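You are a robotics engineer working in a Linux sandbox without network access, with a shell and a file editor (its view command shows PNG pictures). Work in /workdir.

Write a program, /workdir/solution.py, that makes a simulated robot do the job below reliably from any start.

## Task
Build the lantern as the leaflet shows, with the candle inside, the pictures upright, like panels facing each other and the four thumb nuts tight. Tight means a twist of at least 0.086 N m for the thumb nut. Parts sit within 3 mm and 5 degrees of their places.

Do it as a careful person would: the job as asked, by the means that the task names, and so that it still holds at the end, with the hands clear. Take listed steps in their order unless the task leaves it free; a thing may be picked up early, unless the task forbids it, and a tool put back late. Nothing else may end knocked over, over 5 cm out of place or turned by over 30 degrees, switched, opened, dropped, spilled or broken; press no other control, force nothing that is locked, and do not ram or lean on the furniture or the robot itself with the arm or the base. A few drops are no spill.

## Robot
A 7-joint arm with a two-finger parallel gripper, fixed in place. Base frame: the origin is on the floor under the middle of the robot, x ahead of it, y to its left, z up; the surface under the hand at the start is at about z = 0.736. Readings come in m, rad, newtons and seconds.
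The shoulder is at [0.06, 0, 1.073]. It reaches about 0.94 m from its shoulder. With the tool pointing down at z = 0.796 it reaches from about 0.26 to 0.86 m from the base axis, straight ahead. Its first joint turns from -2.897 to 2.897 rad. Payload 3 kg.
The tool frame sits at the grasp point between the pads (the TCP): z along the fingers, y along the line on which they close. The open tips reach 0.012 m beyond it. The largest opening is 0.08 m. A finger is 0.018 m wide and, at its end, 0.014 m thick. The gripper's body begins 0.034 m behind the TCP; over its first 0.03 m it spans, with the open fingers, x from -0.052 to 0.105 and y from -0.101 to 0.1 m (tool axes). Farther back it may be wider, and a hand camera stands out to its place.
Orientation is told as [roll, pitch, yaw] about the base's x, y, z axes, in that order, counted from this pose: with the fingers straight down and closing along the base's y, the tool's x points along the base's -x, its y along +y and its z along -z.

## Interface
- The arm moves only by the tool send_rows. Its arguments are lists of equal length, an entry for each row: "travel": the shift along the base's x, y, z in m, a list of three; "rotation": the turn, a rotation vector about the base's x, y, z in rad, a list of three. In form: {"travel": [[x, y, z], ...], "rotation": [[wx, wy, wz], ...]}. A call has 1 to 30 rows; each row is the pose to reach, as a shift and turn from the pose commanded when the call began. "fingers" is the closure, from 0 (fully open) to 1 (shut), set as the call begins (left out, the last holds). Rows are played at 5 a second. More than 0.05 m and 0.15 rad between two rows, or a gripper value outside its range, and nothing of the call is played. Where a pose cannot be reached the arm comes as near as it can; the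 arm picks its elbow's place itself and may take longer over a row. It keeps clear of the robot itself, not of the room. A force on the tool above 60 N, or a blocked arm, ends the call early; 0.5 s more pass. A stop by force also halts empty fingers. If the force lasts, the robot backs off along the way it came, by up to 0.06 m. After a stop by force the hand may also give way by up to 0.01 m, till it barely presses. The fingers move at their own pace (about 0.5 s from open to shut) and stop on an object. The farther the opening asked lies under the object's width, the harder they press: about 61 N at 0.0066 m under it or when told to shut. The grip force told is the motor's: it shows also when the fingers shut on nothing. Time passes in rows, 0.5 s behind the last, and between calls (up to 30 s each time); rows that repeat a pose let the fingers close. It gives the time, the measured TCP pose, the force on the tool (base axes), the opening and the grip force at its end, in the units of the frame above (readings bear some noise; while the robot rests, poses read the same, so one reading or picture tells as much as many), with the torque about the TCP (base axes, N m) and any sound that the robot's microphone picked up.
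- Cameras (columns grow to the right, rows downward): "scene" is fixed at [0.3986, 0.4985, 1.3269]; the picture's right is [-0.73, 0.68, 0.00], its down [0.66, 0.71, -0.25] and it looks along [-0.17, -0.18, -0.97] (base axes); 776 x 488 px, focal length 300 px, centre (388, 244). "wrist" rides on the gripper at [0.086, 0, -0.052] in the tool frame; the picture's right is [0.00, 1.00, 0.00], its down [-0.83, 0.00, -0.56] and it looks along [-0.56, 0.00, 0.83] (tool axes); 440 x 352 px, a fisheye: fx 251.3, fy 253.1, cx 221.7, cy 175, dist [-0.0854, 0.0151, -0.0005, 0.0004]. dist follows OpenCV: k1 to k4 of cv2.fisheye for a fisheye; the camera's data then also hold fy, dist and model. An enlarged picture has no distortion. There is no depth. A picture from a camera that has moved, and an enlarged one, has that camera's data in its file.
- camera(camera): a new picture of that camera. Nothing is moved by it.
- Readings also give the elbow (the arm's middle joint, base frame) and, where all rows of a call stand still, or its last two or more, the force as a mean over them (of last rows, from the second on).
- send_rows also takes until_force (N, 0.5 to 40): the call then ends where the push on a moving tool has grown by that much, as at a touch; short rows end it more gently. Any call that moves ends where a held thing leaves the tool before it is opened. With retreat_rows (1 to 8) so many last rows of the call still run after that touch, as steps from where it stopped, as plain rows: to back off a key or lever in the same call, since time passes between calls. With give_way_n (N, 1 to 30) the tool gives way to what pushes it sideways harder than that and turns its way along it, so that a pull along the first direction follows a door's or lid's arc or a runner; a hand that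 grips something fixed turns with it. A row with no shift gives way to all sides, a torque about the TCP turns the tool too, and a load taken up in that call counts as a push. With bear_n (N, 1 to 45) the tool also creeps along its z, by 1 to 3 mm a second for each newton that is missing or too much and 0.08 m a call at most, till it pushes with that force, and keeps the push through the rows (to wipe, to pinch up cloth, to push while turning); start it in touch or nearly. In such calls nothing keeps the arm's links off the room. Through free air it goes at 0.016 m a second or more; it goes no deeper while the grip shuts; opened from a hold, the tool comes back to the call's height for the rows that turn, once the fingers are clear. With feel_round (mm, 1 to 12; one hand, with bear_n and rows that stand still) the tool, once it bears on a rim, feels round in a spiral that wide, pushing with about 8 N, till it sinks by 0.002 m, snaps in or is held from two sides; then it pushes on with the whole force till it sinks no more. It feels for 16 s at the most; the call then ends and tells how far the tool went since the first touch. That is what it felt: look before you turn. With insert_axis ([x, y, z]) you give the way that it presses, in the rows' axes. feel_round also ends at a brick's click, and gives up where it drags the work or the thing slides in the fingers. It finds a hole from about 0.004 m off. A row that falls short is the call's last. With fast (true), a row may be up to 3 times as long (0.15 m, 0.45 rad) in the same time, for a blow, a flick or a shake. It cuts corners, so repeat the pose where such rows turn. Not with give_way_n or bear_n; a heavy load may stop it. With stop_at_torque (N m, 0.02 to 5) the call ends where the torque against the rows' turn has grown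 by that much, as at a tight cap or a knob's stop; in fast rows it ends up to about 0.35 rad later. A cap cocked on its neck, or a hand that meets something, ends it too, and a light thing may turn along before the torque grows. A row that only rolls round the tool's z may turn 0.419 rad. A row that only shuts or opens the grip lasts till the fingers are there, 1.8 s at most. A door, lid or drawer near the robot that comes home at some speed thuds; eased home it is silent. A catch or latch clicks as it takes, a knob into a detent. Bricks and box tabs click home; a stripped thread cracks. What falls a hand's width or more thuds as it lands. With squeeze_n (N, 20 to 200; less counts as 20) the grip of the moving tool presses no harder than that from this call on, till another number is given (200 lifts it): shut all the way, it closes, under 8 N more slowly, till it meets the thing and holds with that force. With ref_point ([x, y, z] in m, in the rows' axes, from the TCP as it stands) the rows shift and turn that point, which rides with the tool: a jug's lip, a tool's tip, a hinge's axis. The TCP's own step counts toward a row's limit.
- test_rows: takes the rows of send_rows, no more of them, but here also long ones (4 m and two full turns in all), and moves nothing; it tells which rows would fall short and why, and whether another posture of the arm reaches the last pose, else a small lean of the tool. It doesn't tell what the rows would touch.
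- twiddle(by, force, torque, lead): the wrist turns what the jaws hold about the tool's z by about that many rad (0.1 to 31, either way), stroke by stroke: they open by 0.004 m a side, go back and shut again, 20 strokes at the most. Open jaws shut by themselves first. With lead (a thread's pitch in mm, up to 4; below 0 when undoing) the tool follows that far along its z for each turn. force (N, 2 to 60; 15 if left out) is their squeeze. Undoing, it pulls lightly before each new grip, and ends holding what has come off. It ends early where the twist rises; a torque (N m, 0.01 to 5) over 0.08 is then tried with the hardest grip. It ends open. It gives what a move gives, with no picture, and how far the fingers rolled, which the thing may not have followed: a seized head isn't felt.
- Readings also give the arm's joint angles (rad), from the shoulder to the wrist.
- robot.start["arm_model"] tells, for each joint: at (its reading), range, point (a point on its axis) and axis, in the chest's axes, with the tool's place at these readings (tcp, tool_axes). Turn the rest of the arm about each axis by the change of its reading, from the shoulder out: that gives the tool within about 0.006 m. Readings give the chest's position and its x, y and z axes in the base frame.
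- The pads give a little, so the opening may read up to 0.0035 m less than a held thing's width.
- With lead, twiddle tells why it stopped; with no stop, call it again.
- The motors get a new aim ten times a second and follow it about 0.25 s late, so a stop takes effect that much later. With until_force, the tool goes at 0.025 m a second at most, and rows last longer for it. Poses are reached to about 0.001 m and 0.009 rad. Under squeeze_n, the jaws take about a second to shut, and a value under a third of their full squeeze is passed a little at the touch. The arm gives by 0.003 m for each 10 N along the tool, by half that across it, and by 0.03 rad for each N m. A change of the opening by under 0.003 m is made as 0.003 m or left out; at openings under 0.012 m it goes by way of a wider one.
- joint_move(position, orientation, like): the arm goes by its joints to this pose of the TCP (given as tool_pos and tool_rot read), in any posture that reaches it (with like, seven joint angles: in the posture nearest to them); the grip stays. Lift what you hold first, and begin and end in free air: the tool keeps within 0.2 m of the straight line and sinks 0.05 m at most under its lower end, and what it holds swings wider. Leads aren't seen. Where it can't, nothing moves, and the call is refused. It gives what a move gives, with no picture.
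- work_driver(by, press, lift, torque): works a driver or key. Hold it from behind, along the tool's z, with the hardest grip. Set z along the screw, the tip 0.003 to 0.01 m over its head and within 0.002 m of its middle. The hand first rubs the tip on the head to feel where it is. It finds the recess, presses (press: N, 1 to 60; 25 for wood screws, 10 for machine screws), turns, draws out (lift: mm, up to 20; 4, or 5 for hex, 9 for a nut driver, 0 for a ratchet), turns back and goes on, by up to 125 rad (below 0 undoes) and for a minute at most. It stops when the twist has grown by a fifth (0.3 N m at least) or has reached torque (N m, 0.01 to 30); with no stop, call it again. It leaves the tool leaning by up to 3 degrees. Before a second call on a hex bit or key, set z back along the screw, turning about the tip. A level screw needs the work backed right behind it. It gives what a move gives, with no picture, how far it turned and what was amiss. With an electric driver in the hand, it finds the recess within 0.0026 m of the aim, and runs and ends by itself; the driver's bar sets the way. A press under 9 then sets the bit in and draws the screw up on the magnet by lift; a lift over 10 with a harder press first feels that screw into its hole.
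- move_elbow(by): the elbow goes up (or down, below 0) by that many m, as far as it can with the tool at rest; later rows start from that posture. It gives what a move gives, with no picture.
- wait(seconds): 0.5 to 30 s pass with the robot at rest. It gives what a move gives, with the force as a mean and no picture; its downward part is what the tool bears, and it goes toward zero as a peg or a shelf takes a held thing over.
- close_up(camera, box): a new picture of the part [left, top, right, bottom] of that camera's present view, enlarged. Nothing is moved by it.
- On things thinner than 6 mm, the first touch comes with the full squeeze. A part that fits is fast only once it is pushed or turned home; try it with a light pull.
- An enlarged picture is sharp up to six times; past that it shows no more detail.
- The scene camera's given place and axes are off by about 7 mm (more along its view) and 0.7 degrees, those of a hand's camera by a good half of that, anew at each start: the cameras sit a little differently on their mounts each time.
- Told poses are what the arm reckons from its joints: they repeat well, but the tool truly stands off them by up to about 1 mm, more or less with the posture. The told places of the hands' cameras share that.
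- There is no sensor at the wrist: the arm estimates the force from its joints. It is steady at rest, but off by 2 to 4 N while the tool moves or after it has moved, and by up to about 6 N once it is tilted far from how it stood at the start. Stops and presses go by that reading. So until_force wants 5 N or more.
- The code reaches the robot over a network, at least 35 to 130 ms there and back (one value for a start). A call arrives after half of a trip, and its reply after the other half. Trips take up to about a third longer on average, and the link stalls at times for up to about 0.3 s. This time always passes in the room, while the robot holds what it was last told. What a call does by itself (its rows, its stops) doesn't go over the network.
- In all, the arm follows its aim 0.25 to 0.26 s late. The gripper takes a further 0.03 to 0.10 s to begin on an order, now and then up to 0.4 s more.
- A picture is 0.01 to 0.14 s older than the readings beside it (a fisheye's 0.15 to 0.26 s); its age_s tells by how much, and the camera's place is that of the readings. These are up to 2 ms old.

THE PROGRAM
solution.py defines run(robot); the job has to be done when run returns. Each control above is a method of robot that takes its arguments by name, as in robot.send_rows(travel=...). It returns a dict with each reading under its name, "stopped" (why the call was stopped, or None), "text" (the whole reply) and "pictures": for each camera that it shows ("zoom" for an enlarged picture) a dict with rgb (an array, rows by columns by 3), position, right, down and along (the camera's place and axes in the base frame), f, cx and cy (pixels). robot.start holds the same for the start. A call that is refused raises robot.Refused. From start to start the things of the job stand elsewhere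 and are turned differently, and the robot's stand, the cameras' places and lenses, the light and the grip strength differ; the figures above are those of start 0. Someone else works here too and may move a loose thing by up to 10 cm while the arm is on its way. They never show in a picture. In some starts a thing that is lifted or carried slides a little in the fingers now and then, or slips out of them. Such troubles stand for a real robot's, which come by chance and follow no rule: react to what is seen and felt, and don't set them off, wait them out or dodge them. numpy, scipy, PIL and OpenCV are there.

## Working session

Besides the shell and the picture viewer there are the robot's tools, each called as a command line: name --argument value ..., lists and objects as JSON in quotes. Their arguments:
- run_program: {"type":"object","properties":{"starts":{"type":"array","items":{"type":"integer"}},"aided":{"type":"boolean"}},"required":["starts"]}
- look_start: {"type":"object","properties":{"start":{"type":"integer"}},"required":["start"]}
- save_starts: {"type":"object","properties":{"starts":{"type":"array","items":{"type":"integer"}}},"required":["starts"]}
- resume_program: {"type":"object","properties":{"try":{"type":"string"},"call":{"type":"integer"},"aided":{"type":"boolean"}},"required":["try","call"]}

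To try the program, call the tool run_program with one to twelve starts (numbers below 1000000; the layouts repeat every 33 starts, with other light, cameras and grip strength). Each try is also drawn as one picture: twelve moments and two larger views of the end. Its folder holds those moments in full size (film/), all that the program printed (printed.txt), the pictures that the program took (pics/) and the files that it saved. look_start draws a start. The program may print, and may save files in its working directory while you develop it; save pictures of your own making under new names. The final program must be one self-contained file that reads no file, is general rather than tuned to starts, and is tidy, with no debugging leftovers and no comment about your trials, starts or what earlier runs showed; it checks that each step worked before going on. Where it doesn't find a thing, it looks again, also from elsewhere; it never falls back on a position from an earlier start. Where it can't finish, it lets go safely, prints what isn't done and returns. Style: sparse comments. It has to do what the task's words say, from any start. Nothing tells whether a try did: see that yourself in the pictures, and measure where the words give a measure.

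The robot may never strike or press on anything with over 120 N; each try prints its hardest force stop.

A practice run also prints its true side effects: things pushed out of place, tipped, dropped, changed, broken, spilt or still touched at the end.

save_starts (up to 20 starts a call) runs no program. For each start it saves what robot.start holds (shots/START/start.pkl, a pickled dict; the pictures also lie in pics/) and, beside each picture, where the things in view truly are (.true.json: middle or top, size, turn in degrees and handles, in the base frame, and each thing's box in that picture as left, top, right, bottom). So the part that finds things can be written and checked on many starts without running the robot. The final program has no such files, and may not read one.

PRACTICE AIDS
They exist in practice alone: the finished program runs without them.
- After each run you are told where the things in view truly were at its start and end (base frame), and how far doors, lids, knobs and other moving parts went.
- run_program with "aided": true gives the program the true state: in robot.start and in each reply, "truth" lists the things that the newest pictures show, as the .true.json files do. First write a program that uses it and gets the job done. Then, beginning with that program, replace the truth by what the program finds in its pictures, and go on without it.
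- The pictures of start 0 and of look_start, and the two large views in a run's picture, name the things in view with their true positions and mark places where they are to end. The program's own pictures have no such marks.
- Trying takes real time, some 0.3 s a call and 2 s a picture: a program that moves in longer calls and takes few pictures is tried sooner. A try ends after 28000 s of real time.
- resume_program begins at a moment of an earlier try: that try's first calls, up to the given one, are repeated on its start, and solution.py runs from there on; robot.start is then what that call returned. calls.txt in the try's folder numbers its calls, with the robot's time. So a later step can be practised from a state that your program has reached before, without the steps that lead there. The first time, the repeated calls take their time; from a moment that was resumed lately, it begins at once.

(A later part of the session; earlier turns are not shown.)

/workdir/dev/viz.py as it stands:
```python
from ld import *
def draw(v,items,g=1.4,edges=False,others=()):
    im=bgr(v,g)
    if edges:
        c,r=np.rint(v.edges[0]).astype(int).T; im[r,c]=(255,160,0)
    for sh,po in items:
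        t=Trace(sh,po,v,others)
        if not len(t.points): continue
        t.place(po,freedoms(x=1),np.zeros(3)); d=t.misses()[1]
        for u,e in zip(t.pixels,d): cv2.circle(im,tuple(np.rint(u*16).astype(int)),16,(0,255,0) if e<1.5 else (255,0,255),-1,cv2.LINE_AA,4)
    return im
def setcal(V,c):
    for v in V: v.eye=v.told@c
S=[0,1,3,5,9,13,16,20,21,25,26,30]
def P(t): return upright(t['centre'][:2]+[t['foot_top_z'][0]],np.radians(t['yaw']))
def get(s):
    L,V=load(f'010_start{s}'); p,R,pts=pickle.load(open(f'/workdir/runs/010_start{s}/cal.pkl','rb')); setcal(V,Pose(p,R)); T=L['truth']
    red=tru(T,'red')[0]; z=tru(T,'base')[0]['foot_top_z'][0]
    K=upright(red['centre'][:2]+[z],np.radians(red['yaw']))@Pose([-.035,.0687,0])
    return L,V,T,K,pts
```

```bash
cd /workdir && cat src/25_fit.py src/27_parts.py src/30_calib.py src/35_hunt.py
```

```text
# ---------------------------------------------------------------- shapes and their fit to pictures

STIFFNESS = 8
SQUARE = np.array([[1, 1, 0], [-1, 1, 0], [-1, -1, 0], [1, -1, 0]], float)


def circle(radius, z, count=24):
    return np.array([radius * heading(a) + z * UP for a in np.arange(count) * 2 * np.pi / count])


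class Shape:
    """Sampled edges, turned surfaces with moving outlines, and convex solids that hide things."""

    def __init__(self, spacing):
        self.spacing = spacing
        self.points, self.tangents = np.zeros((0, 3)), np.zeros((0, 3))
        self.turned = np.zeros((0, 5))
        self.solids = []

    def line(self, a, b, spacing=None):
        a, b = np.array(a, float), np.array(b, float)
        count = max(2, round(norm(b - a) / (spacing or self.spacing)))
        self.points = np.vstack([self.points, a + np.outer((np.arange(count) + 0.5) / count, b - a)])
        self.tangents = np.vstack([self.tangents, np.tile(unit(b - a), (count, 1))])

    def loop(self, corners, spacing=None):
        for a, b in zip(corners, np.roll(corners, -1, 0)):
            self.line(a, b, spacing)

    def ring(self, radius, z, count, at=(0, 0, 0)):
        self.points = np.vstack([self.points, circle(radius, z, count) + at])
        self.tangents = np.vstack([self.tangents, np.cross(UP, circle(1, 0, count))])

    def solid(self, corners):
        self.solids.append((np.array(corners), np.unique(ConvexHull(corners).equations.round(7), axis=0)))

    def block(self, low, high):
        self.solid(grid(*zip(low, high)))

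    def box(self, half, height, at=Pose()):
        foot, top = at.out(SQUARE * half), at.out(SQUARE * half + UP * height)
        self.loop(top)
        self.loop(foot)
        for a, b in zip(foot, top):
            self.line(a, b)
        self.solid(np.vstack([foot, top]))
        return self

    def lathe(self, profile, at=(0, 0, 0), spacing=None):
        for (r0, z0), (r1, z1) in zip(profile, profile[1:]):
            count = round((z1 - z0) / (spacing or self.spacing))
            for t in (np.arange(count) + 0.5) / max(count, 1):
                row = [at[0], at[1], z0 + t * (z1 - z0), r0 + t * (r1 - r0), (r1 - r0) / (z1 - z0)]
                self.turned = np.vstack([self.turned, row])
        self.solid(np.vstack([circle(r, z, 16) for r, z in profile]) + at)

    @cached_property
    def corners(self):
        return np.vstack([corners for corners, _ in self.solids])

    @cached_property
    def middle(self):
        return (self.corners.min(0) + self.corners.max(0)) / 2

    def outline(self, eye):
        centre, radius, slope = self.turned[:, :3], self.turned[:, 3:4], self.turned[:, 4:]
        sight = (eye - centre) * [1, 1, 0]
        cosine = (radius + slope * (eye[2] - centre[:, 2:])) / (norm(sight)[:, None] + 1e-9)
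        seen = np.abs(cosine[:, 0]) < 0.95
        points, tangents = [self.points], [self.tangents]
        for side in (1, -1):
            outward = cosine * unit(sight) + side * np.sqrt(np.abs(1 - cosine ** 2)) * np.cross(UP, unit(sight))
            points.append((centre + radius * outward)[seen])
            tangents.append(unit(UP + slope * outward)[seen])
        return np.vstack(points), np.vstack(tangents)

    def holds(self, point, margin):
        return any((planes[:, :3] @ point + planes[:, 3]).max() < margin for _, planes in self.solids)

    def hides(self, points, eye, margin):
        hidden = np.zeros(len(points), bool)
        for _, planes in self.solids:
            start = points @ planes[:, :3].T + planes[:, 3] - margin
            rate = (eye - points) @ planes[:, :3].T + 1e-12
            cut = -start / rate
            hidden |= np.where(rate < 0, cut, 0).max(1, initial=0) < np.where(rate > 0, cut, 1).min(1, initial=1)
        return hidden


def finger_shape():
    shape = Shape(0)
    shape.block([-0.009, 0, -0.006], [0.009, 0.0125, 0.0122])
    shape.solid(np.vstack([grid([-0.0105, 0.0105], [0.007, 0.015], [0.003]), grid([-0.0105, 0.0105], [0.012, 0.027], [-0.02, -0.04])]))
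    return shape


FINGER = finger_shape()


def in_sight(view, points, others=()):
    """Which points lie in the picture, behind neither the hand nor the other (shape, pose) pairs."""
    seen = view.covers(view.project(points), 3)
    local, eye = view.tool.into(points), view.tool.into(view.eye.p)
    seen &= local[:, 2] - eye[2] > 0.33 * (eye[0] - local[:, 0])
    gap = np.array([0, view.opening / 2, 0])
    for mirror in ([1, 1, 1], [1, -1, 1]):
        seen[seen] = ~FINGER.hides(local[seen] * mirror - gap, eye * mirror - gap, 0.0008)
    for shape, pose in others:
        seen[seen] = ~shape.hides(pose.into(points[seen]), pose.into(view.eye.p), 0.0005)
    return seen


def freedoms(x=0.0, y=0.0, z=0.0, rx=0.0, ry=0.0, rz=0.0):
    """How far a thing may be shifted and turned, along the axes that its pose is given in."""
    sizes = np.array([x, y, z, rx, ry, rz])
    return np.diag(sizes)[sizes > 0]


class Trace:
    """A shape's visible edge samples in one view."""

    def __init__(self, shape, pose, view, others):
        eye = pose.into(view.eye.p)
        points, tangents = shape.outline(eye)
        seen = ~shape.hides(points, eye, -0.00005) & in_sight(view, pose.out(points), others)
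        seen &= norm(np.cross(tangents, unit(points - eye))) > 0.2
        self.view, self.points, self.tangents = view, points[seen], tangents[seen]

    def place(self, pose, free, pivot):
        view, world = self.view, pose.out(self.points)
        self.pixels = view.project(world)
        self.normals = unit(view.project(pose.out(self.points + 1e-5 * self.tangents)) - self.pixels) @ [[0, 1], [-1, 0]]
        self.bins = np.rint(bearing(self.normals.T) * 8 / np.pi).astype(int) % 8
        self.scale = view.f / view.eye.into(world)[:, 2]
        flow = free[:, None, :3] + np.cross(free[:, None, 3:], self.points - pivot)
        self.flow = (view.project(pose.out(self.points + 1e-3 * flow)) - self.pixels) * 1e3

    def look_up(self, table, pixels):
        column, row = np.moveaxis(np.clip(np.rint(pixels), 0, table.shape[1] - 1).astype(np.int32), -1, 0)
        return table[self.bins, row, column]

    def votes(self, steps, tolerance):
        distance = self.look_up(self.view.edge_maps[0], self.pixels + np.tensordot(steps, self.flow, 1))
        return np.maximum(0, 1 - distance / (1.5 + tolerance * self.scale)).sum(-1)

    def misses(self):
        offset = self.view.edges[0][self.look_up(self.view.edge_maps[1], self.pixels)] - self.pixels
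        across = np.sum(offset * self.normals, 1)
        return across, np.maximum(np.abs(across), norm(offset) - 1.5)


def best_of(fits):
    return max(fits, key=lambda result: result[1], default=(None, 0.0))


def fit(shape, pose, views, free, others=(), pivot=(0, 0, 0), step=None, tries=4):
    """The pose within the given freedoms that best explains the edges seen, and the share it explains."""
    pivot, free = np.array(pivot, float), np.c_[free[:, :3] @ pose.R, free[:, 3:] @ pose.R]
    step = step or min(0.0015, shape.spacing / 2)

    def moved(start, amounts):
        twist = amounts @ free
        return start @ Pose().turned(twist[3:], pivot).shifted(twist[:3])

    def traces_at(at):
        return [t for t in (Trace(shape, at, view, others) for view in views) if len(t.points) and len(t.view.edges[1])]

    def refine(amounts):
        at = moved(pose, amounts)
        traces = traces_at(at)
        if sum(len(t.points) for t in traces) < 8:
            return at, 0.0
        for tolerance in step * np.array([1.2, 1.2, 0.8, 0.5, 0.3, 0.2, 0.2]):
            matrix, vector, hits = np.eye(len(free)) * STIFFNESS, -STIFFNESS * amounts, []
            for t in traces:
                t.place(at, free, pivot)
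                across, distance = t.misses()
                weight = np.maximum(0, 1 - (distance / (1.3 + tolerance * t.scale)) ** 2) ** 2
                slope = np.sum(t.flow * t.normals, 2)
                matrix += (slope * weight) @ slope.T
                vector += (slope * weight) @ across
                hits.append(weight)
            change = np.linalg.solve(matrix, vector)
            at, amounts = moved(at, change), amounts + change
        return at, np.concatenate(hits).mean()

    traces = traces_at(pose)
    if not traces:
        return pose, 0.0
    lever = np.vstack([t.points for t in traces]) - pivot
    spans = np.array([np.percentile(norm(f[:3] + np.cross(f[3:], lever)), 80) for f in free])
    while np.prod(2 * np.rint(spans / step) + 1) > 30000:
        step *= 1.15
    steps = grid(*[np.linspace(-1, 1, 2 * n + 1) * (n > 0) for n in np.rint(spans / step).astype(int)])
    votes = np.zeros(len(steps))
    for t in traces:
        t.place(pose, free, pivot)
        votes += np.concatenate([t.votes(steps[i:i + 2000], step) for i in range(0, len(steps), 2000)])
    results = []
    while len(results) < tries and votes.max() >= 0:
        best = steps[votes.argmax()]
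        results.append(refine(best))
        votes[norm((steps - best) * spans) < 1.9 * step] = -1
    return best_of(results)


# ---------------------------------------------------------------- the parts, each with its origin under its middle

PLATE, SEAT, ROD_TOP = 0.024, 0.020, 0.162
RODS = SQUARE * 0.052
POST_LENGTH, PANEL_HEIGHT, ROOF_PLATE, BOARD = 0.125, 0.12, 0.008, 0.008
POST_TOP = SEAT + POST_LENGTH
ROOF_TOP = POST_TOP + ROOF_PLATE
PANEL_HALF = np.array([0.045, 0.0015, 0])
NUT_RADIUS, NUT_BODY = 0.0088, 0.016


def base_shape():
    shape = Shape(0.008).box(0.07, PLATE)
    shape.ring(0.02, PLATE, 32)
    for rod in RODS:
        shape.loop(rod + SQUARE * 0.0106 + UP * PLATE, 0.004)
        shape.lathe([(0.0028, PLATE), (0.0028, 0.152)], rod)
        shape.lathe([(0.003, 0.152), (0.003, 0.161), (0.002, ROD_TOP)], rod, 0.003)
        shape.ring(0.002, ROD_TOP, 10, rod)
    return shape


def stud_shape():
    shape = Shape(0.001)
    shape.lathe([(0.003, -0.008), (0.003, -0.001), (0.002, 0)])
    shape.ring(0.002, 0, 12)
    return shape


def post_shape():
    shape = Shape(0.012)
    side = [[0.01, -0.01, 0], [0.01, -0.0021, 0], [0.0058, -0.0021, 0], [0.0058, 0.0021, 0], [0.01, 0.0021, 0]]
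    section = np.vstack([upright([0, 0, 0], k * QUARTER).out(side) for k in range(4)])
    for z in (0, POST_LENGTH):
        shape.loop(section + UP * z, 0.002)
        shape.ring(0.0033, z, 16)
    for corner in section[np.abs(section).max(1) > 0.009]:
        shape.line(corner, corner + UP * POST_LENGTH)
    shape.block([-0.0058, -0.0058, 0], [0.0058, 0.0058, POST_LENGTH])
    for corner in SQUARE:
        shape.block(corner * 0.0021, corner * 0.01 + UP * POST_LENGTH)
    return shape


def panel_shape():
    shape = Shape(0.005).box(PANEL_HALF, PANEL_HEIGHT)
    for corner in grid([-PANEL_HALF[0], PANEL_HALF[0]], [0.001], [0, PANEL_HEIGHT]):
        shape.line(corner, corner * [1, -1, 1], 0.0002)
    return shape


def roof_shape():
    shape = Shape(0.006).box(0.07, ROOF_PLATE)
    for rod in RODS:
        shape.ring(0.0036, ROOF_PLATE, 16, rod)
    shape.ring(0.036, ROOF_PLATE, 24)
    shape.solid(np.vstack([circle(0.035, ROOF_PLATE, 12), circle(0.008, 0.02, 12)]))
    shape.lathe([(0.01, 0.027), (0.012, 0.029), (0.012, 0.042), (0.01, 0.045)], spacing=0.006)
    return shape


def candle_shape():
    shape = Shape(0.004)
    shape.lathe([(0.0191, 0), (0.0191, 0.048)])
    for radius, z, count in (0.0191, 0, 32), (0.0191, 0.0485, 24), (0.016, 0.0497, 16):
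        shape.ring(radius, z, count)
    shape.lathe([(0.002, 0.046), (0.0044, 0.0536), (0.001, 0.066)], spacing=0.003)
    return shape


def pads_shape(opening):
    shape = Shape(0.0005)
    edges = [(0.0095, -0.005), (0.0095, 0.0095)], [(0.001, 0.0099), (0.0135, 0.01)], [(0.001, -0.0054), (0.0135, -0.0054)]
    for side, ends in itertools.product((1, -1), edges):
        shape.line(*[[0.00875, side * (opening / 2 + y), z] for y, z in ends])
    return shape


def nut_shape():
    shape = Shape(0.0015)
    shape.lathe([(NUT_RADIUS, 0), (NUT_RADIUS, NUT_BODY), (0.004, 0.021)])
    shape.lathe([(0.004, 0.021), (0.002, 0.024)])
    for radius, z, count in (NUT_RADIUS, 0, 32), (0.0032, 0, 10), (NUT_RADIUS, NUT_BODY, 16), (0.002, 0.024, 10):
        shape.ring(radius, z, count)
    return shape


RACK_ROWS = np.arange(4) * 0.045 - 0.0675
RACK_POSTS = [Pose([-0.067, y, BOARD]) for y in RACK_ROWS]
RACK_PANELS = [Pose([0.035, y + 0.0005, BOARD], turn([0.033, 0, 0])) for y in RACK_ROWS]


def rack_shape(filled):
    shape = Shape(0.012).box(0.09, BOARD)
    for post, panel in zip(RACK_POSTS, RACK_PANELS):
        shape.block(panel.p - [0.04, 0.009, 0], panel.p + [0.04, 0.009, 0.025])
        shape.block(post.p - [0.003, 0.003, 0], post.p + [0.003, 0.003, 0.025])
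        if filled:
            shape.box(0.01, POST_LENGTH, post)
            shape.box(PANEL_HALF, PANEL_HEIGHT, panel)
    return shape


BASE, POST, ROOF, CANDLE, NUT = base_shape(), post_shape(), roof_shape(), candle_shape(), nut_shape()
STUD, PANEL, RACK, FULL_RACK = stud_shape(), panel_shape(), rack_shape(False), rack_shape(True)


# ---------------------------------------------------------------- camera calibration

def feature_pairs(views):
    """Matched features of all pairs of views, as view numbers and rays in the camera's axes."""
    sift = cv2.SIFT_create(700, contrastThreshold=0.015, enable_precise_upscale=True)
    found, index, rays = [], [], []
    for view in views:
        keys, codes = sift.detectAndCompute(cv2.cvtColor(view.rgb, cv2.COLOR_RGB2GRAY), None)
        found.append((view.rays(np.reshape([k.pt for k in keys], (-1, 2))) @ view.eye.R, codes))
    for i, j in itertools.combinations(range(len(views)), 2):
        if norm(views[i].eye.p - views[j].eye.p) > 0.05 and min(len(found[i][0]), len(found[j][0])) > 5:
            for best, second in cv2.BFMatcher().knnMatch(found[i][1], found[j][1], k=2):
                if best.distance < 0.75 * second.distance:
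                    index.append((i, j))
                    rays.append((found[i][0][best.queryIdx], found[j][0][best.trainIdx]))
    return np.array(index, int).reshape(-1, 2), np.reshape(rays, (-1, 2, 3))


def sight_pads(view, correction):
    """The middle of the finger pads in the tool's frame, and the weighted ray on which the camera sees it."""
    pads, view = pads_shape(view.opening), view.in_hand()
    view.eye, view.opening, middle = MOUNT @ correction, 0.08, pads.points.mean(0)
    seen, share = fit(pads, Pose(), [view], freedoms(0.003, 0.002, 0.004), step=0.0005, tries=8)
    return middle, unit(view.eye.into(seen.out(middle))) * (share > 0.6) / 5e-5


def calibrate(views, pads_view):
    """The camera's offset from its told mount, and the points that the views have in common."""
    index, rays = feature_pairs(views)
    places, axes = np.array([v.told.p for v in views])[index], np.array([v.told.R for v in views])[index]

    def meet(x):
        start, way = places + axes @ x[:3], np.einsum("nkij,nkj->nki", axes, rays @ turn(x[3:]).T)
        normal, apart = np.cross(way[:, 0], way[:, 1]), start[:, 1] - start[:, 0]
        depth = np.sum(np.cross(apart, way[:, 1]) * normal, 1) / (norm(normal) ** 2 + 1e-9)
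        return np.sum(apart * unit(normal), 1), depth, start[:, 0] + depth[:, None] * way[:, 0]

    x, pads, pads_ray = np.zeros(6), np.zeros(3), np.zeros(3)
    for gate in (0.025, 0.008, 0.003, 0.0015, 0.0012):
        miss, depth, _ = meet(x)
        good = (np.abs(miss) < gate) & (depth > 0.12) & (depth < 0.8)
        if good.sum() < 60:
            raise Trouble("the hand camera could not be calibrated")
        if gate < 0.0015:
            pads, pads_ray = sight_pads(pads_view, Pose(x[:3], turn(x[3:])))
        x = least_squares(lambda y: np.r_[np.arcsinh(meet(y)[0][good] / gate * 4),
                                          np.cross(turn(y[3:]) @ pads_ray, MOUNT.into(pads) - y[:3])], x, x_scale=0.001).x
    return Pose(x[:3], turn(x[3:])), meet(x)[2][good]


# ---------------------------------------------------------------- finding things anywhere on the table

CELL, DIRECTIONS = 0.002, 12


def disc(radius):
    size = 2 * round(radius / CELL) + 1
    return cv2.getStructuringElement(cv2.MORPH_ELLIPSE, (size, size))


class Chart:
    """A square grid over a part of the table."""

    def __init__(self, middle, half):
        self.corner, self.size = middle[:2] - half, round(2 * half / CELL)

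    def cells(self, points):
        return np.clip(np.rint((points[..., :2] - self.corner) / CELL), 0, self.size - 1).astype(np.int32)

    def read(self, layer, points):
        cells = self.cells(points)
        return layer[..., cells[..., 1], cells[..., 0]]

    def points(self, z):
        steps = np.arange(self.size) * CELL
        return grid(self.corner[1] + steps, self.corner[0] + steps, [z])[:, [1, 0, 2]]

    def layer(self, values):
        return np.reshape(values, (self.size, self.size) + np.shape(values)[1:])

    def blank(self):
        return np.zeros((self.size, self.size), np.float32)

    def patch(self, corners):
        return cv2.fillConvexPoly(self.blank(), cv2.convexHull(self.cells(corners)), 1)

    def edge_evidence(self, views, z):
        """For each direction and cell, the share of the views that show a level edge at that height."""
        total, cover = np.zeros((DIRECTIONS, self.size, self.size), np.float32), self.blank()
        for view in views:
            pixels, angle = view.edges
            points = view.on_level(pixels, z)
            along = bearing((view.on_level(pixels + np.c_[-np.sin(angle), np.cos(angle)], z) - points).T)
            for k in range(DIRECTIONS):
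                cells, marks = self.cells(points[np.abs(wrap(along - k * np.pi / DIRECTIONS, np.pi)) < 0.27]), self.blank()
                marks[cells[:, 1], cells[:, 0]] = 1
                total[k] += np.minimum(1, 2.5 * cv2.GaussianBlur(marks, (0, 0), 0.9))
            cover += self.patch(view.on_level(grid([0, len(view.rgb)], [0, len(view.rgb)]), z))
        total /= np.maximum(cover, 0.7 * cover.max() + 1e-3)
        return [layer - cv2.blur(layer, (7, 7)) for layer in total]


def hunt(shape, resting, period, views, chart, z, count):
    """Likely poses of a thing that rests like that and looks the same after a turn by period."""
    eye = resting.into(resting.p + UP * 10)
    points, tangents = shape.outline(eye)
    seen = ~shape.hides(points, eye, -0.00005) & (np.abs(tangents @ resting.R[2]) < 0.6)
    chosen = np.flatnonzero(seen)[::1 + seen.sum() // 200]
    points, tangents = resting.out(points[chosen]), tangents[chosen] @ resting.R.T
    levels = np.rint(points[:, 2] / 0.004)
    evidence = {level: chart.edge_evidence(views, z + points[levels == level, 2].mean())
                for level in set(levels) if np.mean(levels == level) > 0.1}
    pad = int(norm(points[:, :2]).max() / CELL) + 2
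    inner = chart.size - 2 * pad
    best, best_yaw = chart.blank(), chart.blank()
    for yaw in np.arange(0, period, 1.8 / pad):
        R, score = turn(UP * yaw), np.zeros((inner, inner), np.float32)
        directions = np.rint(bearing(R @ tangents.T) * DIRECTIONS / np.pi).astype(int) % DIRECTIONS
        for (x, y, _), direction, level in zip(np.rint(points @ R.T / CELL).astype(int) + pad, directions, levels):
            if level in evidence:
                score += evidence[level][direction][y:y + inner, x:x + inner]
        score = np.pad(score, pad)
        best_yaw[score > best] = yaw
        best = np.maximum(best, score)
    peaks = np.flatnonzero((best == cv2.dilate(best, disc(0.012))) & (best > 0))
    places = chart.points(z)
    peaks = peaks[np.argsort(-best.flat[peaks])[:count]]
    return [upright(places[i], best_yaw.flat[i]) @ resting for i in peaks]
```

```bash
cd /workdir && cat src/40_room.py src/45_scene.py
```

```text
# ---------------------------------------------------------------- obstacles

CLUTTER_HEIGHT, LEAFLET_HEIGHT = 0.06, 0.275
MARGINS = np.array([0.002, 0.004, 0.008, 0.014, 0.022, 0.034])


def top_view(chart, views, z, known):
    """The median colour of each cell where no known thing hides it."""
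    points, stack = chart.points(z), []
    for view in views:
        picture = view.smooth.copy()
        finger = FINGER.corners + [0, view.opening / 2, 0]
        solids = [view.tool.out(finger), view.tool.out(finger * [1, -1, 1])]
        for corners in solids + [pose.out(corners) for shape, pose in known for corners, _ in shape.solids]:
            outline = cv2.convexHull(np.int32(np.clip(view.project(corners), -2000, 2000)))
            cv2.fillConvexPoly(picture, outline, [np.nan] * 3)
            cv2.polylines(picture, [outline], True, [np.nan] * 3, 9)
        stack.append(cv2.remap(picture, np.float32(chart.layer(view.project(points))), None, cv2.INTER_NEAREST,
                               borderValue=[np.nan] * 3))
    stack = np.sort(stack, 0)
    return np.take_along_axis(stack, np.isfinite(stack).sum(0)[None] // 2, 0)[0]


def large_parts(mask, area):
    _, label, stats, _ = cv2.connectedComponentsWithStats(np.uint8(mask), connectivity=4)
    return (stats[label, cv2.CC_STAT_AREA] * CELL ** 2 > area) & (label > 0)


def morph(mask, operation, radius):
    return cv2.morphologyEx(np.uint8(mask), operation, disc(radius)) > 0


def table_and_clutter(chart, views, z, known):
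    """Each cell's distance from the table's edge, and a mask of the things that are not part of the kit."""
    colour = np.log(top_view(chart, views, z, known) + 8)
    tone = np.dstack([colour[..., 0] - colour[..., 1], colour[..., 2] - colour[..., 1], colour.mean(2) / 3])
    slope = norm(np.dstack(np.gradient(cv2.GaussianBlur(tone, (3, 3), 0.7), axis=(0, 1))))
    under = morph(sum(chart.patch(pose.out(shape.corners)) for shape, pose in known), cv2.MORPH_DILATE, 0.012)
    plain = large_parts(morph((slope < 0.022) | under, cv2.MORPH_OPEN, 0.004), 0.006)
    wood = np.nanmedian(tone[plain & morph(under, cv2.MORPH_DILATE, 0.03)], 0)
    wooden = large_parts(morph((norm((tone - wood)[..., :2]) < 0.1) | under, cv2.MORPH_OPEN, 0.004), 0.02) & ~under
    hull = cv2.approxPolyDP(cv2.convexHull(np.float32(chart.points(z)[wooden.ravel(), :2])), 0.003, True)[:, 0]
    sides = [(a, (b - a) @ [[0, 1], [-1, 0]]) for a, b in zip(hull, np.roll(hull, -1, 0))]
    start, inward = max(sides, key=lambda side: norm(side[1]) * (side[0] @ side[1] > 0))
    inland = chart.layer((chart.points(z)[:, :2] - start) @ unit(inward))
    return inland, morph(morph((inland > 0.02) & ~plain, cv2.MORPH_OPEN, 0.008), cv2.MORPH_CLOSE, 0.014)


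def leaflet_heights(chart, points, rack):
    """The leaflet is the sloping plane through most of the points behind the rack."""
    local = rack.into(points)
    points, best = points[(local[:, 2] > 0.01) & (norm(local[:, :2]) > 0.1) & (local[:, 1] > 0)], []
    for a, b, c in points[np.random.default_rng(0).integers(max(len(points), 1), size=(300 * (len(points) > 0), 3))]:
        normal = unit(np.cross(b - a, c - a))
        if 0.1 < abs(normal[2]) < 0.8:
            best = max(best, points[np.abs((points - a) @ normal) < 0.002], key=len)
    if len(best) < 40:
        raise Trouble("the leaflet was not found")
    slope = np.linalg.lstsq(best * [1, 1, 0] + UP, best[:, 2] - rack.p[2], rcond=None)[0]
    return np.float32(chart.layer(np.clip(chart.points(1) @ slope + 0.004, 0, LEAFLET_HEIGHT)))


def box_points(low, high, spacing):
    points = grid(*[np.linspace(a, b, int((b - a) / spacing) + 2) for a, b in zip(low, high)])
    return points[np.any(np.isclose(points, low) | np.isclose(points, high), 1)]


FINGER_POINTS = np.vstack([box_points([-0.009, 0, -0.004], [0.009, 0.014, 0.012], 0.005),
                           box_points([-0.0105, 0.004, -0.014], [0.0105, 0.021, -0.004], 0.006),
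                           box_points([-0.0105, 0.008, -0.034], [0.0105, 0.027, -0.014], 0.007)])
HAND_POINTS = np.vstack([box_points([-0.021, -0.102, -0.055], [0.021, 0.102, -0.034], 0.008),
                         box_points([-0.032, -0.104, -0.125], [0.032, 0.104, -0.055], 0.009),
                         box_points([0.071, -0.014, -0.093], [0.106, 0.014, -0.055], 0.008),
                         box_points([0.032, -0.006, -0.093], [0.071, 0.006, -0.06], 0.008),
                         box_points([-0.052, -0.017, -0.088], [-0.032, 0.017, -0.053], 0.008),
                         box_points([-0.03, -0.09, -0.17], [0.03, 0.09, -0.125], 0.015),
                         *[circle(0.045, z, 30) for z in np.arange(-0.115, -0.18, -0.012)],
                         *[circle(0.06, z, 20) for z in np.arange(-0.18, -0.3, -0.02)]])


def hand_points(opening):
    finger = FINGER_POINTS + [0, opening / 2, 0]
    return np.vstack([HAND_POINTS, finger, finger * [1, -1, 1]])


class Room:
    """A height map of the table with all that stands on it, grown by each of the margins."""

    def __init__(self, chart, z, fixed, things):
        self.chart, self.z, self.heights = chart, z, fixed.copy()
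        for corners in [pose.out(corners) for shape, pose in things for corners, _ in shape.solids]:
            self.heights = np.maximum(self.heights, chart.patch(corners) * np.float32(corners[:, 2].max() - z))
        tops = np.where(self.heights > 0, self.heights, np.float32(-1))
        self.layers = np.array([cv2.dilate(tops, disc(m)) + np.float32(z + 0.7 * m) for m in MARGINS])

    @property
    def gaps(self):
        return cv2.distanceTransform(np.uint8(self.heights == 0), cv2.DIST_L2, 5) * CELL

    def clearance(self, tool, opening, load=np.zeros((0, 3))):
        points = tool.out(np.vstack([hand_points(opening), load]))
        clear = np.all(self.chart.read(self.layers, points) < points[:, 2], 1)
        return min(MARGINS[clear].max(initial=0), points[:len(HAND_POINTS), 2].min() - self.z)


# ---------------------------------------------------------------- what stands where

SURE, LIKELY = 0.55, 0.46


class Thing:
    def __init__(self, name, shape, pose, host=None):
        self.name, self.shape, self.pose, self.host = name, shape, pose, host

    @property
    def standing(self):
        return self.pose.tilt < 0.3

    @property
    def middle(self):
        return self.pose.out(self.shape.middle)

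    @property
    def corners(self):
        return self.pose.out(self.shape.corners)


def on_its_side(shape):
    return Pose([0, shape.middle[2], shape.corners[:, 1].max()], turn([QUARTER, 0, 0]))


RESTS = {FULL_RACK: [(Pose(), 2 * np.pi)], RACK: [(Pose(), 2 * np.pi)], BASE: [(Pose(), QUARTER)], ROOF: [(Pose(), QUARTER)],
         CANDLE: [(Pose(), 0.01), (on_its_side(CANDLE), 2 * np.pi)], NUT: [(on_its_side(NUT), 2 * np.pi), (Pose(), 0.01)],
         POST: [(on_its_side(POST), np.pi), (Pose(), QUARTER)], PANEL: [(on_its_side(PANEL), np.pi)]}


def sliding(shape, pose, distance, dz=0.0):
    """The freedoms of a thing that rests on a level surface."""
    standing = pose.tilt < 0.3
    lean = 0.03 * (standing and shape in (POST, PANEL))
    spin = min(0.3, distance / norm((pose.out(shape.corners) - pose.out(shape.middle))[:, :2]).max())
    return freedoms(distance, distance, dz, lean, lean, 0 if standing and shape in (NUT, CANDLE) else spin)


def red_spots(view, z):
    """Areas and places of the bright red patches in a picture."""
    red, green, blue = np.moveaxis(view.smooth + 3, -1, 0)
    mask = cv2.morphologyEx(np.uint8((red > 2.3 * np.maximum(green, blue)) & (red > 40)), cv2.MORPH_CLOSE, np.ones((15, 15)))
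    _, _, stats, middles = cv2.connectedComponentsWithStats(mask)
    spots = view.on_level(middles[1:], z)
    areas = stats[1:, cv2.CC_STAT_AREA] * (view.eye.into(spots)[:, 2] / view.f) ** 2
    return [(area, spot) for area, spot in zip(areas, spots) if area > 0.0005 and norm(spot - SHOULDER) < 1]


def colour_at(points, views, others=()):
    colours = [view.colours(points[in_sight(view, points, others)]) for view in views]
    return np.median(np.vstack(colours + [np.ones(3)]), 0)


def looks_brassy(place, views):
    red, green, blue = colour_at(place + circle(0.004, 0, 8), views)
    return green > 1.45 * blue and 0.5 < green / red < 1.15


def camera_over(place, yaw, pitch):
    tool = tool_pose([0, 0, 0], yaw, heading(yaw + QUARTER) * pitch)
    tool = tool.shifted(place - tool.out(MOUNT.p))
    outward, distance = heading(bearing(tool.p - SHOULDER)), norm((tool.p - SHOULDER)[:2])
    return within_reach(tool.shifted(outward * (0.02 + max(0, 0.38 - distance)))).shifted(-0.02 * outward)


def turnable(yaw, place):
    middle = bearing(place - SHOULDER) + ROLL_MIDDLE
    return middle + np.clip(wrap(yaw - middle), -2.5, 2.5)


class Scene:
    VIEWPOINTS = [(-0.21, -0.16, 0.1), (-0.19, 0.13, 0.1), (0.05, 0.2, 0.1), (0.22, 0.11, 0.1), (0.19, -0.16, 0.1), (0, -0.06, 0.3)]
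    TILES = [(45, 25, 235, 215), (208, 25, 398, 215), (125, 140, 319, 325)]

    def __init__(self, arm):
        self.arm, self.z, self.things, self.site = arm, 0.736, [], None
        rack, views = self.find_rack()
        self.middle, self.facing = rack.out([0.11, -0.1, 0]), rack.yaw
        self.chart = Chart(self.middle, 0.48)
        self.views = views = views + self.survey(self.middle)
        arm.open_to(0.016)
        arm.glide(arm.aim)
        arm.correction, points = calibrate(views, arm.look(arm.tool.out([0.009, 0, 0.002]), 0.028))
        for view in views:
            view.eye = view.told @ arm.correction
        for _ in range(2):
            guesses = hunt(FULL_RACK, Pose(), 2 * np.pi, views, self.chart, self.z, 3)
            rack = best_of(fit(FULL_RACK, g, views, sliding(RACK, g, 0.006, 0.012), step=0.002, tries=2) for g in guesses)[0]
            self.z = rack.p[2]
        self.rack = self.add("rack", RACK, rack)
        self.posts = [self.add("post", POST, rack @ place, self.rack) for place in RACK_POSTS]
        self.panels = [self.add("panel", PANEL, rack @ place, self.rack) for place in RACK_PANELS]
        for part in self.posts + self.panels:
            part.pose = self.match(part, part.pose, 0.003)[0]
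        face = grid([-0.03, 0.03], [0], [0.09, 0.1, 0.11])
        self.panels.sort(key=lambda p: np.divide(*colour_at(p.pose.out(face), views, self.shapes(p))[1::-1]))
        self.base, self.roof, self.candle = self.add("base", BASE), self.add("roof", ROOF), self.add("candle", CANDLE)
        self.nuts = [self.add("nut", NUT) for _ in RODS]
        for group in [self.base], [self.roof], [self.candle], self.nuts:
            self.find(group, self.middle)
            self.z = self.base.pose.p[2]
        self.inland, clutter = table_and_clutter(self.chart, views, self.z + 0.006, self.shapes())
        self.fixed = leaflet_heights(self.chart, points, rack)
        self.fixed[large_parts(clutter & (self.fixed == 0), 0.0015)] = CLUTTER_HEIGHT

    def add(self, name, shape, pose=None, host=None):
        self.things.append(Thing(name, shape, pose, host))
        return self.things[-1]

    def move(self, thing, pose):
        for other in self.things:
            if other.host is thing:
                other.pose = pose @ thing.pose.inv() @ other.pose
        thing.pose = pose

    def shapes(self, *without):
        return [(thing.shape, thing.pose) for thing in self.things if thing.pose and thing not in without]

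    def room(self, *without):
        return Room(self.chart, self.z, self.fixed, self.shapes(*without))

    def later_room(self, *without):
        """The room with the finished lantern on its site."""
        lantern = ROOF, (self.site or self.base.pose).raised(POST_TOP)
        return Room(self.chart, self.z, self.fixed, self.shapes(self.base, self.roof, *without) + [lantern])

    def free_spots(self, thing):
        """Open places on the table, each with a cost."""
        steps, radius = np.arange(-0.28, 0.29, 0.02), norm(thing.shape.corners[:, :2]).max() + 0.02
        places = grid(self.middle[0] + steps, self.middle[1] + steps, [self.z])
        gap = self.chart.read(np.minimum(self.room(thing).gaps, self.later_room(thing).gaps), places)
        inland = self.chart.read(self.inland, places)
        cost = 0.02 / np.clip(gap, 0.01, 0.07) + 0.04 / np.clip(inland, 0.01, 0.12) + 2 * norm(places - thing.middle)
        cost += 8 * np.maximum(0, norm((places - SHOULDER)[:, :2]) - 0.72)
        cost += 8 * np.maximum(0, 0.2 - norm(places - (self.site or self.base.pose).p))
        order = [i for i in np.argsort(cost) if min(gap[i], inland[i]) > radius][:80]
        return [(places[i], cost[i] - cost[order[0]]) for i in order]

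    def ledges(self):
        """Places on the fitted roof where a nut can be stood."""
        return [(place, 0) for place in self.roof.pose.out(circle(0.053, ROOF_PLATE, 4)) if self.roof.host]

    def find_rack(self):
        """Looks along the table for the red panels, then checks that they stand in the rack."""
        arm, spots = self.arm, []
        ahead = bearing(arm.tool.p - SHOULDER)
        arm.glide(arm.aim.at_height(self.z + 0.35))
        for sweep in ([0, 0.7, -0.7], [-1.4, -0.35, 0.35, 1.4]):
            for yaw in np.clip(ahead + np.array(sweep), -1.9, 1.9):
                place = SHOULDER + 0.44 * heading(yaw) + 0.02 * UP
                halfway = arm.aim.turned(UP * (yaw - bearing(arm.aim.p - SHOULDER)) / 2, SHOULDER)
                arm.glide(halfway, tool_pose(place, yaw, -0.2 * heading(yaw + QUARTER)))
                spots += red_spots(arm.shoot([70, 40, 374, 250]), self.z + 0.08)
            for _, spot in sorted(spots, key=lambda s: -s[0])[:4]:
                views = []
                for yaw in bearing(spot - SHOULDER) + np.array([-0.7, 0.7]):
                    arm.glide(camera_over(spot + 0.36 * UP - 0.17 * heading(yaw), yaw, 0.3))
                    views.append(arm.look(spot, 0.22))
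                fits = [fit(FULL_RACK, guess, [view], freedoms(0.008, 0.008, 0.015, rz=0.05), step=0.003, tries=2)
                        for view in views for guess in hunt(FULL_RACK, Pose(), 2 * np.pi, [view], Chart(spot, 0.28), self.z, 12)]
                pose, share = best_of(fits)
                if share > 0.55:
                    return pose, views
        raise Trouble("the rack was not found")

    def survey(self, middle):
        views, around = [], upright(middle, self.facing).at_height(self.z)
        self.arm.glide(self.arm.aim.at_height(self.z + 0.36))
        for x, y, pitch in self.VIEWPOINTS:
            place = around.out([x, y, 0.43])
            self.arm.glide(camera_over(place, turnable(bearing(middle - place), place), pitch))
            views += [self.arm.shoot(tile) for tile in self.TILES]
            self.arm.raise_elbow()
        return views

    def match(self, thing, guess, distance, tries=2):
        """Fits a thing to the last survey, with all that it carries."""
        others = [(t.shape, guess @ thing.pose.inv() @ t.pose if t.host is thing else t.pose)
                  for t in self.things if t.pose and t is not thing]
        free = sliding(thing.shape, guess, distance, 0.003 * (thing.shape is BASE))
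        return fit(thing.shape, guess, self.views, free, others, thing.shape.middle, step=0.0018, tries=tries)

    def sightings(self, thing, resting, period, z):
        """Fitted poses of things like this one in the last survey."""
        shape, found = thing.shape, []
        for guess in hunt(shape, resting, period, self.views, self.chart, z, 300 if shape is NUT else 6):
            middle, turns = guess.out(shape.middle), [0]
            if self.taken(middle, thing) or any(share > 0.5 and norm(p.out(shape.middle) - middle) < 0.014 for p, share in found):
                continue
            if shape is NUT:
                middle, turns = guess.out(UP * NUT_RADIUS), np.arange(0, period, 0.63)
                if not looks_brassy(middle, self.views) or self.match(thing, guess, 0.004, 1)[1] < 0.33:
                    continue
            elif shape in (BASE, RACK) and thing.pose:
                turns = [np.rint(wrap(thing.pose.yaw - guess.yaw) / QUARTER) * QUARTER]
            found.append(best_of(self.match(thing, guess.turned(UP * yaw, middle), 0.005, 1 + (len(turns) == 1)) for yaw in turns))
        return found

    def taken(self, point, thing):
        others = [t for t in self.things if t.pose and t is not thing and t.host is not thing]
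        return any(t.shape.holds(t.pose.into(point), 0.001) for t in others)

    def find(self, things, near):
        """Locates like things, with new surveys from other places if need be."""
        missing, roof = list(things), self.roof.pose
        levels = [self.z] + [self.z + BOARD, self.z + PLATE] * (things[0].shape in (NUT, CANDLE, POST))
        levels += [roof.p[2] + ROOF_PLATE] if roof and self.roof.host else []
        for place in [None, near + 0.05 * heading(self.facing), *(self.middle + circle(0.14, 0, 3))]:
            if place is not None:
                self.views = self.survey(place)
            found = [self.match(thing, thing.pose, 0.006) for thing in missing if thing.pose]
            for z, (resting, period) in itertools.product(levels, RESTS[things[0].shape]):
                found += self.sightings(missing[0], resting, period, z)
                if sum(share > SURE for _, share in found) >= len(missing):
                    break
            for pose, share in sorted(found, key=lambda f: -f[1]):
                if missing and share > LIKELY and not self.taken(pose.out(things[0].shape.middle), missing[0]):
                    missing[0].host = None
                    self.move(missing.pop(0), pose)
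            if not missing:
                return
        raise Trouble(f"a {missing[0].name} was not found")

    def look_again(self, held):
        self.views = self.survey(self.middle)
        for thing in self.things:
            if thing is not held and thing.host is not self.base:
                pose, share = self.match(thing, thing.pose, 0.006)
                if share > LIKELY:
                    self.move(thing, pose)
                else:
                    self.find([thing], thing.middle)
```

```bash
cd /workdir && cat dev/hooks.py dev/build.sh dev/lg.sh dev/ed.py dev/sf.py; ls dev; cat dev/e0.py; ls; ls tries 2>/dev/null | tail -5
```

```text
import pickle as _pk, time as _tm, traceback as _tb, sys as _sys
np.set_printoptions(suppress=True,linewidth=200,precision=4)
LOG=[]; FITS=[]; TAG=['']; _F=open('log.txt','w'); _T0=_tm.time(); NCALL=[0]; EXTRA={}
SHAPES=dict(BASE=BASE,POST=POST,ROOF=ROOF,CANDLE=CANDLE,NUT=NUT,PANEL=PANEL,RACK=RACK,FULL_RACK=FULL_RACK)
SHAPES.update({k:v for k,v in list(globals().items()) if isinstance(v,Shape)})
def log(*a): print('[%d %.0fs]'%(NCALL[0],_tm.time()-_T0),*a,file=_F,flush=True)
def mm(v): return np.round(np.array(v)*1e3,1).tolist()
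def tru(T,n): return [x for x in T if n in x['name']]
_shoot=Arm.shoot
def _sh(self,box):
    v=_shoot(self,box); v.n=len(LOG)
    LOG.append(dict(jpg=cv2.imencode('.jpg',v.rgb,[cv2.IMWRITE_JPEG_QUALITY,97,cv2.IMWRITE_JPEG_SAMPLING_FACTOR,cv2.IMWRITE_JPEG_SAMPLING_FACTOR_444])[1],f=v.f,cx=v.centre[0]+.5,cy=v.centre[1]+.5,position=v.told.p,right=v.told.R[:,0],down=v.told.R[:,1],along=v.told.R[:,2],opening=v.opening,tag=TAG[0],call=NCALL[0],box=list(box)))
    EXTRA['cal']=(self.correction.p,self.correction.R)
    return v
Arm.shoot=_sh
def _nm(s): return next((k for k,v in SHAPES.items() if v is s),None)
_fit=fit
def fit(shape,pose,views,free,others=(),pivot=(0,0,0),**k):
    r=_fit(shape,pose,views,free,others,pivot,**k); who=_sys._getframe(1).f_code.co_name
    if len(views)<8 and not who.startswith('<') and who!='find_rack':
        FITS.append(dict(shape=_nm(shape),start=(pose.p,pose.R),pose=(r[0].p,r[0].R),share=r[1],views=[v.n for v in views],hand=norm(views[0].tool.p)==0,who=who,free=free,pivot=pivot,k=k,others=[(_nm(s),p.p,p.R) for s,p in others]))
        log('  fit#%d'%(len(FITS)-1),who,_nm(shape),'%.2f'%r[1],mm(r[0].out(pivot)-pose.out(pivot)),mm(turn_of(r[0].R@pose.R.T)))
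    return r
class _Spy:
    def __init__(s,r):
        s._r=r; s.start=dict(r.start)
        if 'wrist' not in s.start.get('pictures',{}): s.start['pictures']={'wrist':_pk.load(open('/workdir/shots/0/start.pkl','rb'))['pictures']['wrist']}
    def __getattr__(s,n):
        f=getattr(s._r,n)
        if n in('start','Refused'): return f
        def g(**k):
            NCALL[0]+=1; r=f(**k)
            if 'tool_pos' in r:
                o={a:(round(b,3) if isinstance(b,float) else b) for a,b in k.items() if a not in('travel','rotation')}
                if (r['stopped'] and 'as much as was asked' not in r['stopped']) or n!='send_rows' or 'squeeze_n' in o or 'bear_n' in o: log('   ',n,o,'stop:',(r['stopped'] or '')[:(50 if 'until_force' in k else 250)],'F',r['contact_force'],'T',r['ft_torque'],'w',r['grip_width'],r['text'].split(']]')[-1][:400].replace('\n',' ') if not r['stopped'] and n!='twiddle' else '')
                for key in r:
                    if key not in('stopped','text','time','tool_pos','tool_rot','contact_force','mean force','ft_torque','grip_width','finger_force','joint angles','elbow','truth','pictures','chest position','chest axes','strokes') and not key.startswith(('joints allow','stopped')): log('    KEY',key,r[key])
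                if abs(r['joint angles'][2])>1.0: log('    q',r['joint angles'])
                EXTRA.setdefault('texts',[]).append((NCALL[0],r['text']))
            return r
        return g
def _trace(cls,name,show=None):
    if not hasattr(cls,name): return
    f=getattr(cls,name)
    def g(self,*a,**k):
        if not show: log(name,*[x.name for x in a if isinstance(x,Thing)])
        try: r=f(self,*a,**k)
        except Trouble as e:
            if not hasattr(e,'seen'): log('TROUBLE',name,e); e.seen=1
            raise
        if show: show(self,r,*a,**k)
        return r
    setattr(cls,name,g)
for _c in (Builder,Hand,Scene):
    for _n,_v in list(vars(_c).items()):
        if callable(_v) and _n not in('shapes','room','add','travel','plan','sense_grip','measure_base','__init__','load','free_spots','move','match','taken','sightings','let_go','withdraw','take_one','gaps','plan_standing','plan_move','lift','occupant','measure_stud','insert','plan_lying','later_room','ledges','shadows','look_at_base','steps','check','centre_on','follow_lantern','measure','loose','measure_grooves','target','slide_in','release'): _trace(_c,_n)
def _s(self,r,goal,points,tolerance):
    if tolerance<.0007: log('    ALIGNED tool-axes',mm((self.tool.out(points)-goal.out(points))@goal.R),mm(turn_of(self.tool.R@goal.R.T)@goal.R)); self._g=(goal,points)
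_trace(Arm,'align',_s)
def _m(self,r,z,*g,**k): log('    LOWER',r,'%.1f'%((self.tool.p[2]-z)*1e3),self.reply['contact_force'])
_trace(Arm,'lower',_m)
def _f(self,r,*g,**k):
    if hasattr(self,'_g'): goal,points=self._g; log('    FELT',mm((self.tool.out(points)-goal.out(points))@goal.R))
_trace(Arm,'feel',_f)
_trace(Builder,'centre_on',lambda s,r,*a: log('    GAP',mm(r)))
_trace(Scene,'sightings',lambda s,r,t,rest,per,z: log('    sight',t.name,'tilt %.1f dz %.3f'%(rest.tilt,z-s.z),[round(float(x[1]),2) for x in r]))
def _mt(s,r,t,*a):
    if _sys._getframe(2).f_code.co_name in('look_again','__init__'): log('    match',t.name,'%.2f'%r[1],mm(r[0].out(t.shape.middle)-t.middle))
_trace(Scene,'match',_mt)
def _dump(sc):
    d=dict(vars(sc)); d.pop('arm'); d.pop('views',0)
    class P(_pk.Pickler):
        def persistent_id(s,o): return _nm(o) if isinstance(o,Shape) else o.__name__ if any(o is c for c in (Thing,Pose,Chart)) else None
    with open('ck%d.pkl'%NCALL[0],'wb') as f: P(f).dump((d,sc.arm.correction,sc.arm.aim,{k:v for k,v in sc.arm.lens.items() if k!='rgb'}))
def restore(robot,run,call):
    class U(_pk.Unpickler):
        def persistent_load(s,n): return globals()[n]
    d,cal,aim,lens=U(open('/workdir/runs/%s/ck%d.pkl'%(run,call),'rb')).load()
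    a=Arm(robot); a.correction,a.aim,a.lens=cal,aim,lens; sc=Scene.__new__(Scene); vars(sc).update(d); sc.arm=a; NCALL[0]=call
    return Builder(a,sc)
def _ck(cls,name):
    f=getattr(cls,name)
    def g(self,*a,**k):
        _dump(self.scene); r=f(self,*a,**k); _dump(self.scene); return r
    setattr(cls,name,g)
for _n in('install','screw_on','bring_base'): _ck(Builder,_n)
def _p(self,r,thing,*a,**k):
    log('  plan',thing.name,None if not r else 'tilt %.2f/%.2f clear %.3f/%.3f'%(np.pi-(thing.pose@r[0]).tilt,np.pi-(r[1]@r[0]).tilt,*[self.scene.room(thing).clearance(t@r[0],WIDTH[thing.shape]+.01) for t in(thing.pose,r[1])]))
_trace(Hand,'plan',_p)
_si=Scene.__init__
def _init(self,arm):
    _si(self,arm); T=arm.robot.start.get('truth')
    log('scene z %.4f'%self.z,'nuts',len(self.nuts),'cal',mm(arm.correction.p),mm(turn_of(arm.correction.R)))
    EXTRA['scene']=dict(z=self.z,middle=self.middle,facing=self.facing,fixed=self.fixed,inland=np.float32(self.inland),things=[(t.name,_nm(t.shape),t.pose.p,t.pose.R) for t in self.things])
    if T: log('errors',[(t.name,round(float(1e3*min([norm(t.middle-x['centre']) for x in tru(T,t.name)],default=0)),1))[1] for t in self.things])
Scene.__init__=_init
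_run=run
def main(robot): _run(robot)
def run(robot):
    try: main(_Spy(robot))
    except Exception as e: log(_tb.format_exc()); print('EXC',repr(e))
    finally: _pk.dump(dict(views=LOG,fits=FITS,truth=robot.start.get('truth'),**EXTRA),open('log.pkl','wb'))
#!/bin/sh
cd /workdir
if [ -z "$1" ]; then cat src/*.py > solution.py; else cat src/*.py dev/hooks.py dev/$1.py > solution.py; fi
python3 -m py_compile solution.py
#!/bin/sh
# lg.sh RUN from to : compact log between calls
awk -v a=${2:-0} -v b=${3:-99999} '{c=substr($1,2)+0; if(c>=a&&c<=b)print}' /workdir/runs/$1/log.txt | grep -v -E " q \[|match [a-z]+ 0.[6-9]|move_one|\] survey|squeeze_n|KEY fingers" | sed -E 's/ [0-9]+s\] +/] /; s/, / /g; s/-0.0 /0 /g; s/0\.0([] ])/0\1/g' | sed -E "s/ T \[[^]]*\]//; s/the twist at the wrist//; s/.insert_axis.: \[0 0 -1\]//" | awk '/sense_grip/{n++; if(n%3==2)next}1' | cut -c1-${W:-150}
def _p(path): 
    import glob
    return path if '/' in path else glob.glob('/workdir/src/%s*'%path)[0]
def sub(path,a,b):
    path=_p(path); s=open(path).read(); assert s.count(a)==1,(path,a,s.count(a)); open(path,'w').write(s.replace(a,b))
def cut(path,a,b,new):
    path=_p(path); s=open(path).read(); i=s.index(a); j=s.index(b,i) if b else len(s); open(path,'w').write(s[:i]+new+s[j:])
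"""sf.py RUN ids... [RUN ids...]: draws logged fits (vN = plain view N, sN = start pose of fit N, eN with edges) into v/a.png"""
from viz import *
ims=[];lab=[]
for a in sys.argv[1:]:
    if 'start' in a: L,V=load(a); continue
    if a[0]=='v': ims.append(bgr(V[int(a[1:])],1.4)); lab.append(a+' c%d'%V[int(a[1:])].meta['call']); continue
    f=L['fits'][int(a.strip('se'))]
    for n in f['views']:
        v=V[n].in_hand() if f['hand'] else V[n]
        ims.append(draw(v,[(globals()[f['shape']] if f['shape'] else pads_shape(.016),Pose(*f['start' if 's' in a else 'pose']))],float(os.environ.get('G',1.4)),'e' in a,others=[(globals()[s],Pose(p,R)) for s,p,R in f['others']])); lab.append('#%s v%d %.2f'%(a,n,f['share']))
mont(ims,min(int(os.environ.get('C',4)),len(ims)),'/workdir/v/a.png',float(os.environ.get('Z',1 if len(ims)<=4 else .9)),lab)
build.sh
e0.py
e1.py
e2.py
e3.py
e4.py
e5.py
ed.py
hooks.py
lay.py
ld.py
lg.sh
lib0.py
mont.py
off.py
sf.py
t1.py
t10.py
t11.py
t12.py
t13.py
t14.py
t15.py
t16.py
t17.py
t18.py
t19.py
t2.py
t20.py
t3.py
t4.py
t5.py
t6.py
t7.py
t8.py
t9.py
viz.py
__pycache__
dev
pics
runs
scenes
shots
solution.py
src
start0
v
```

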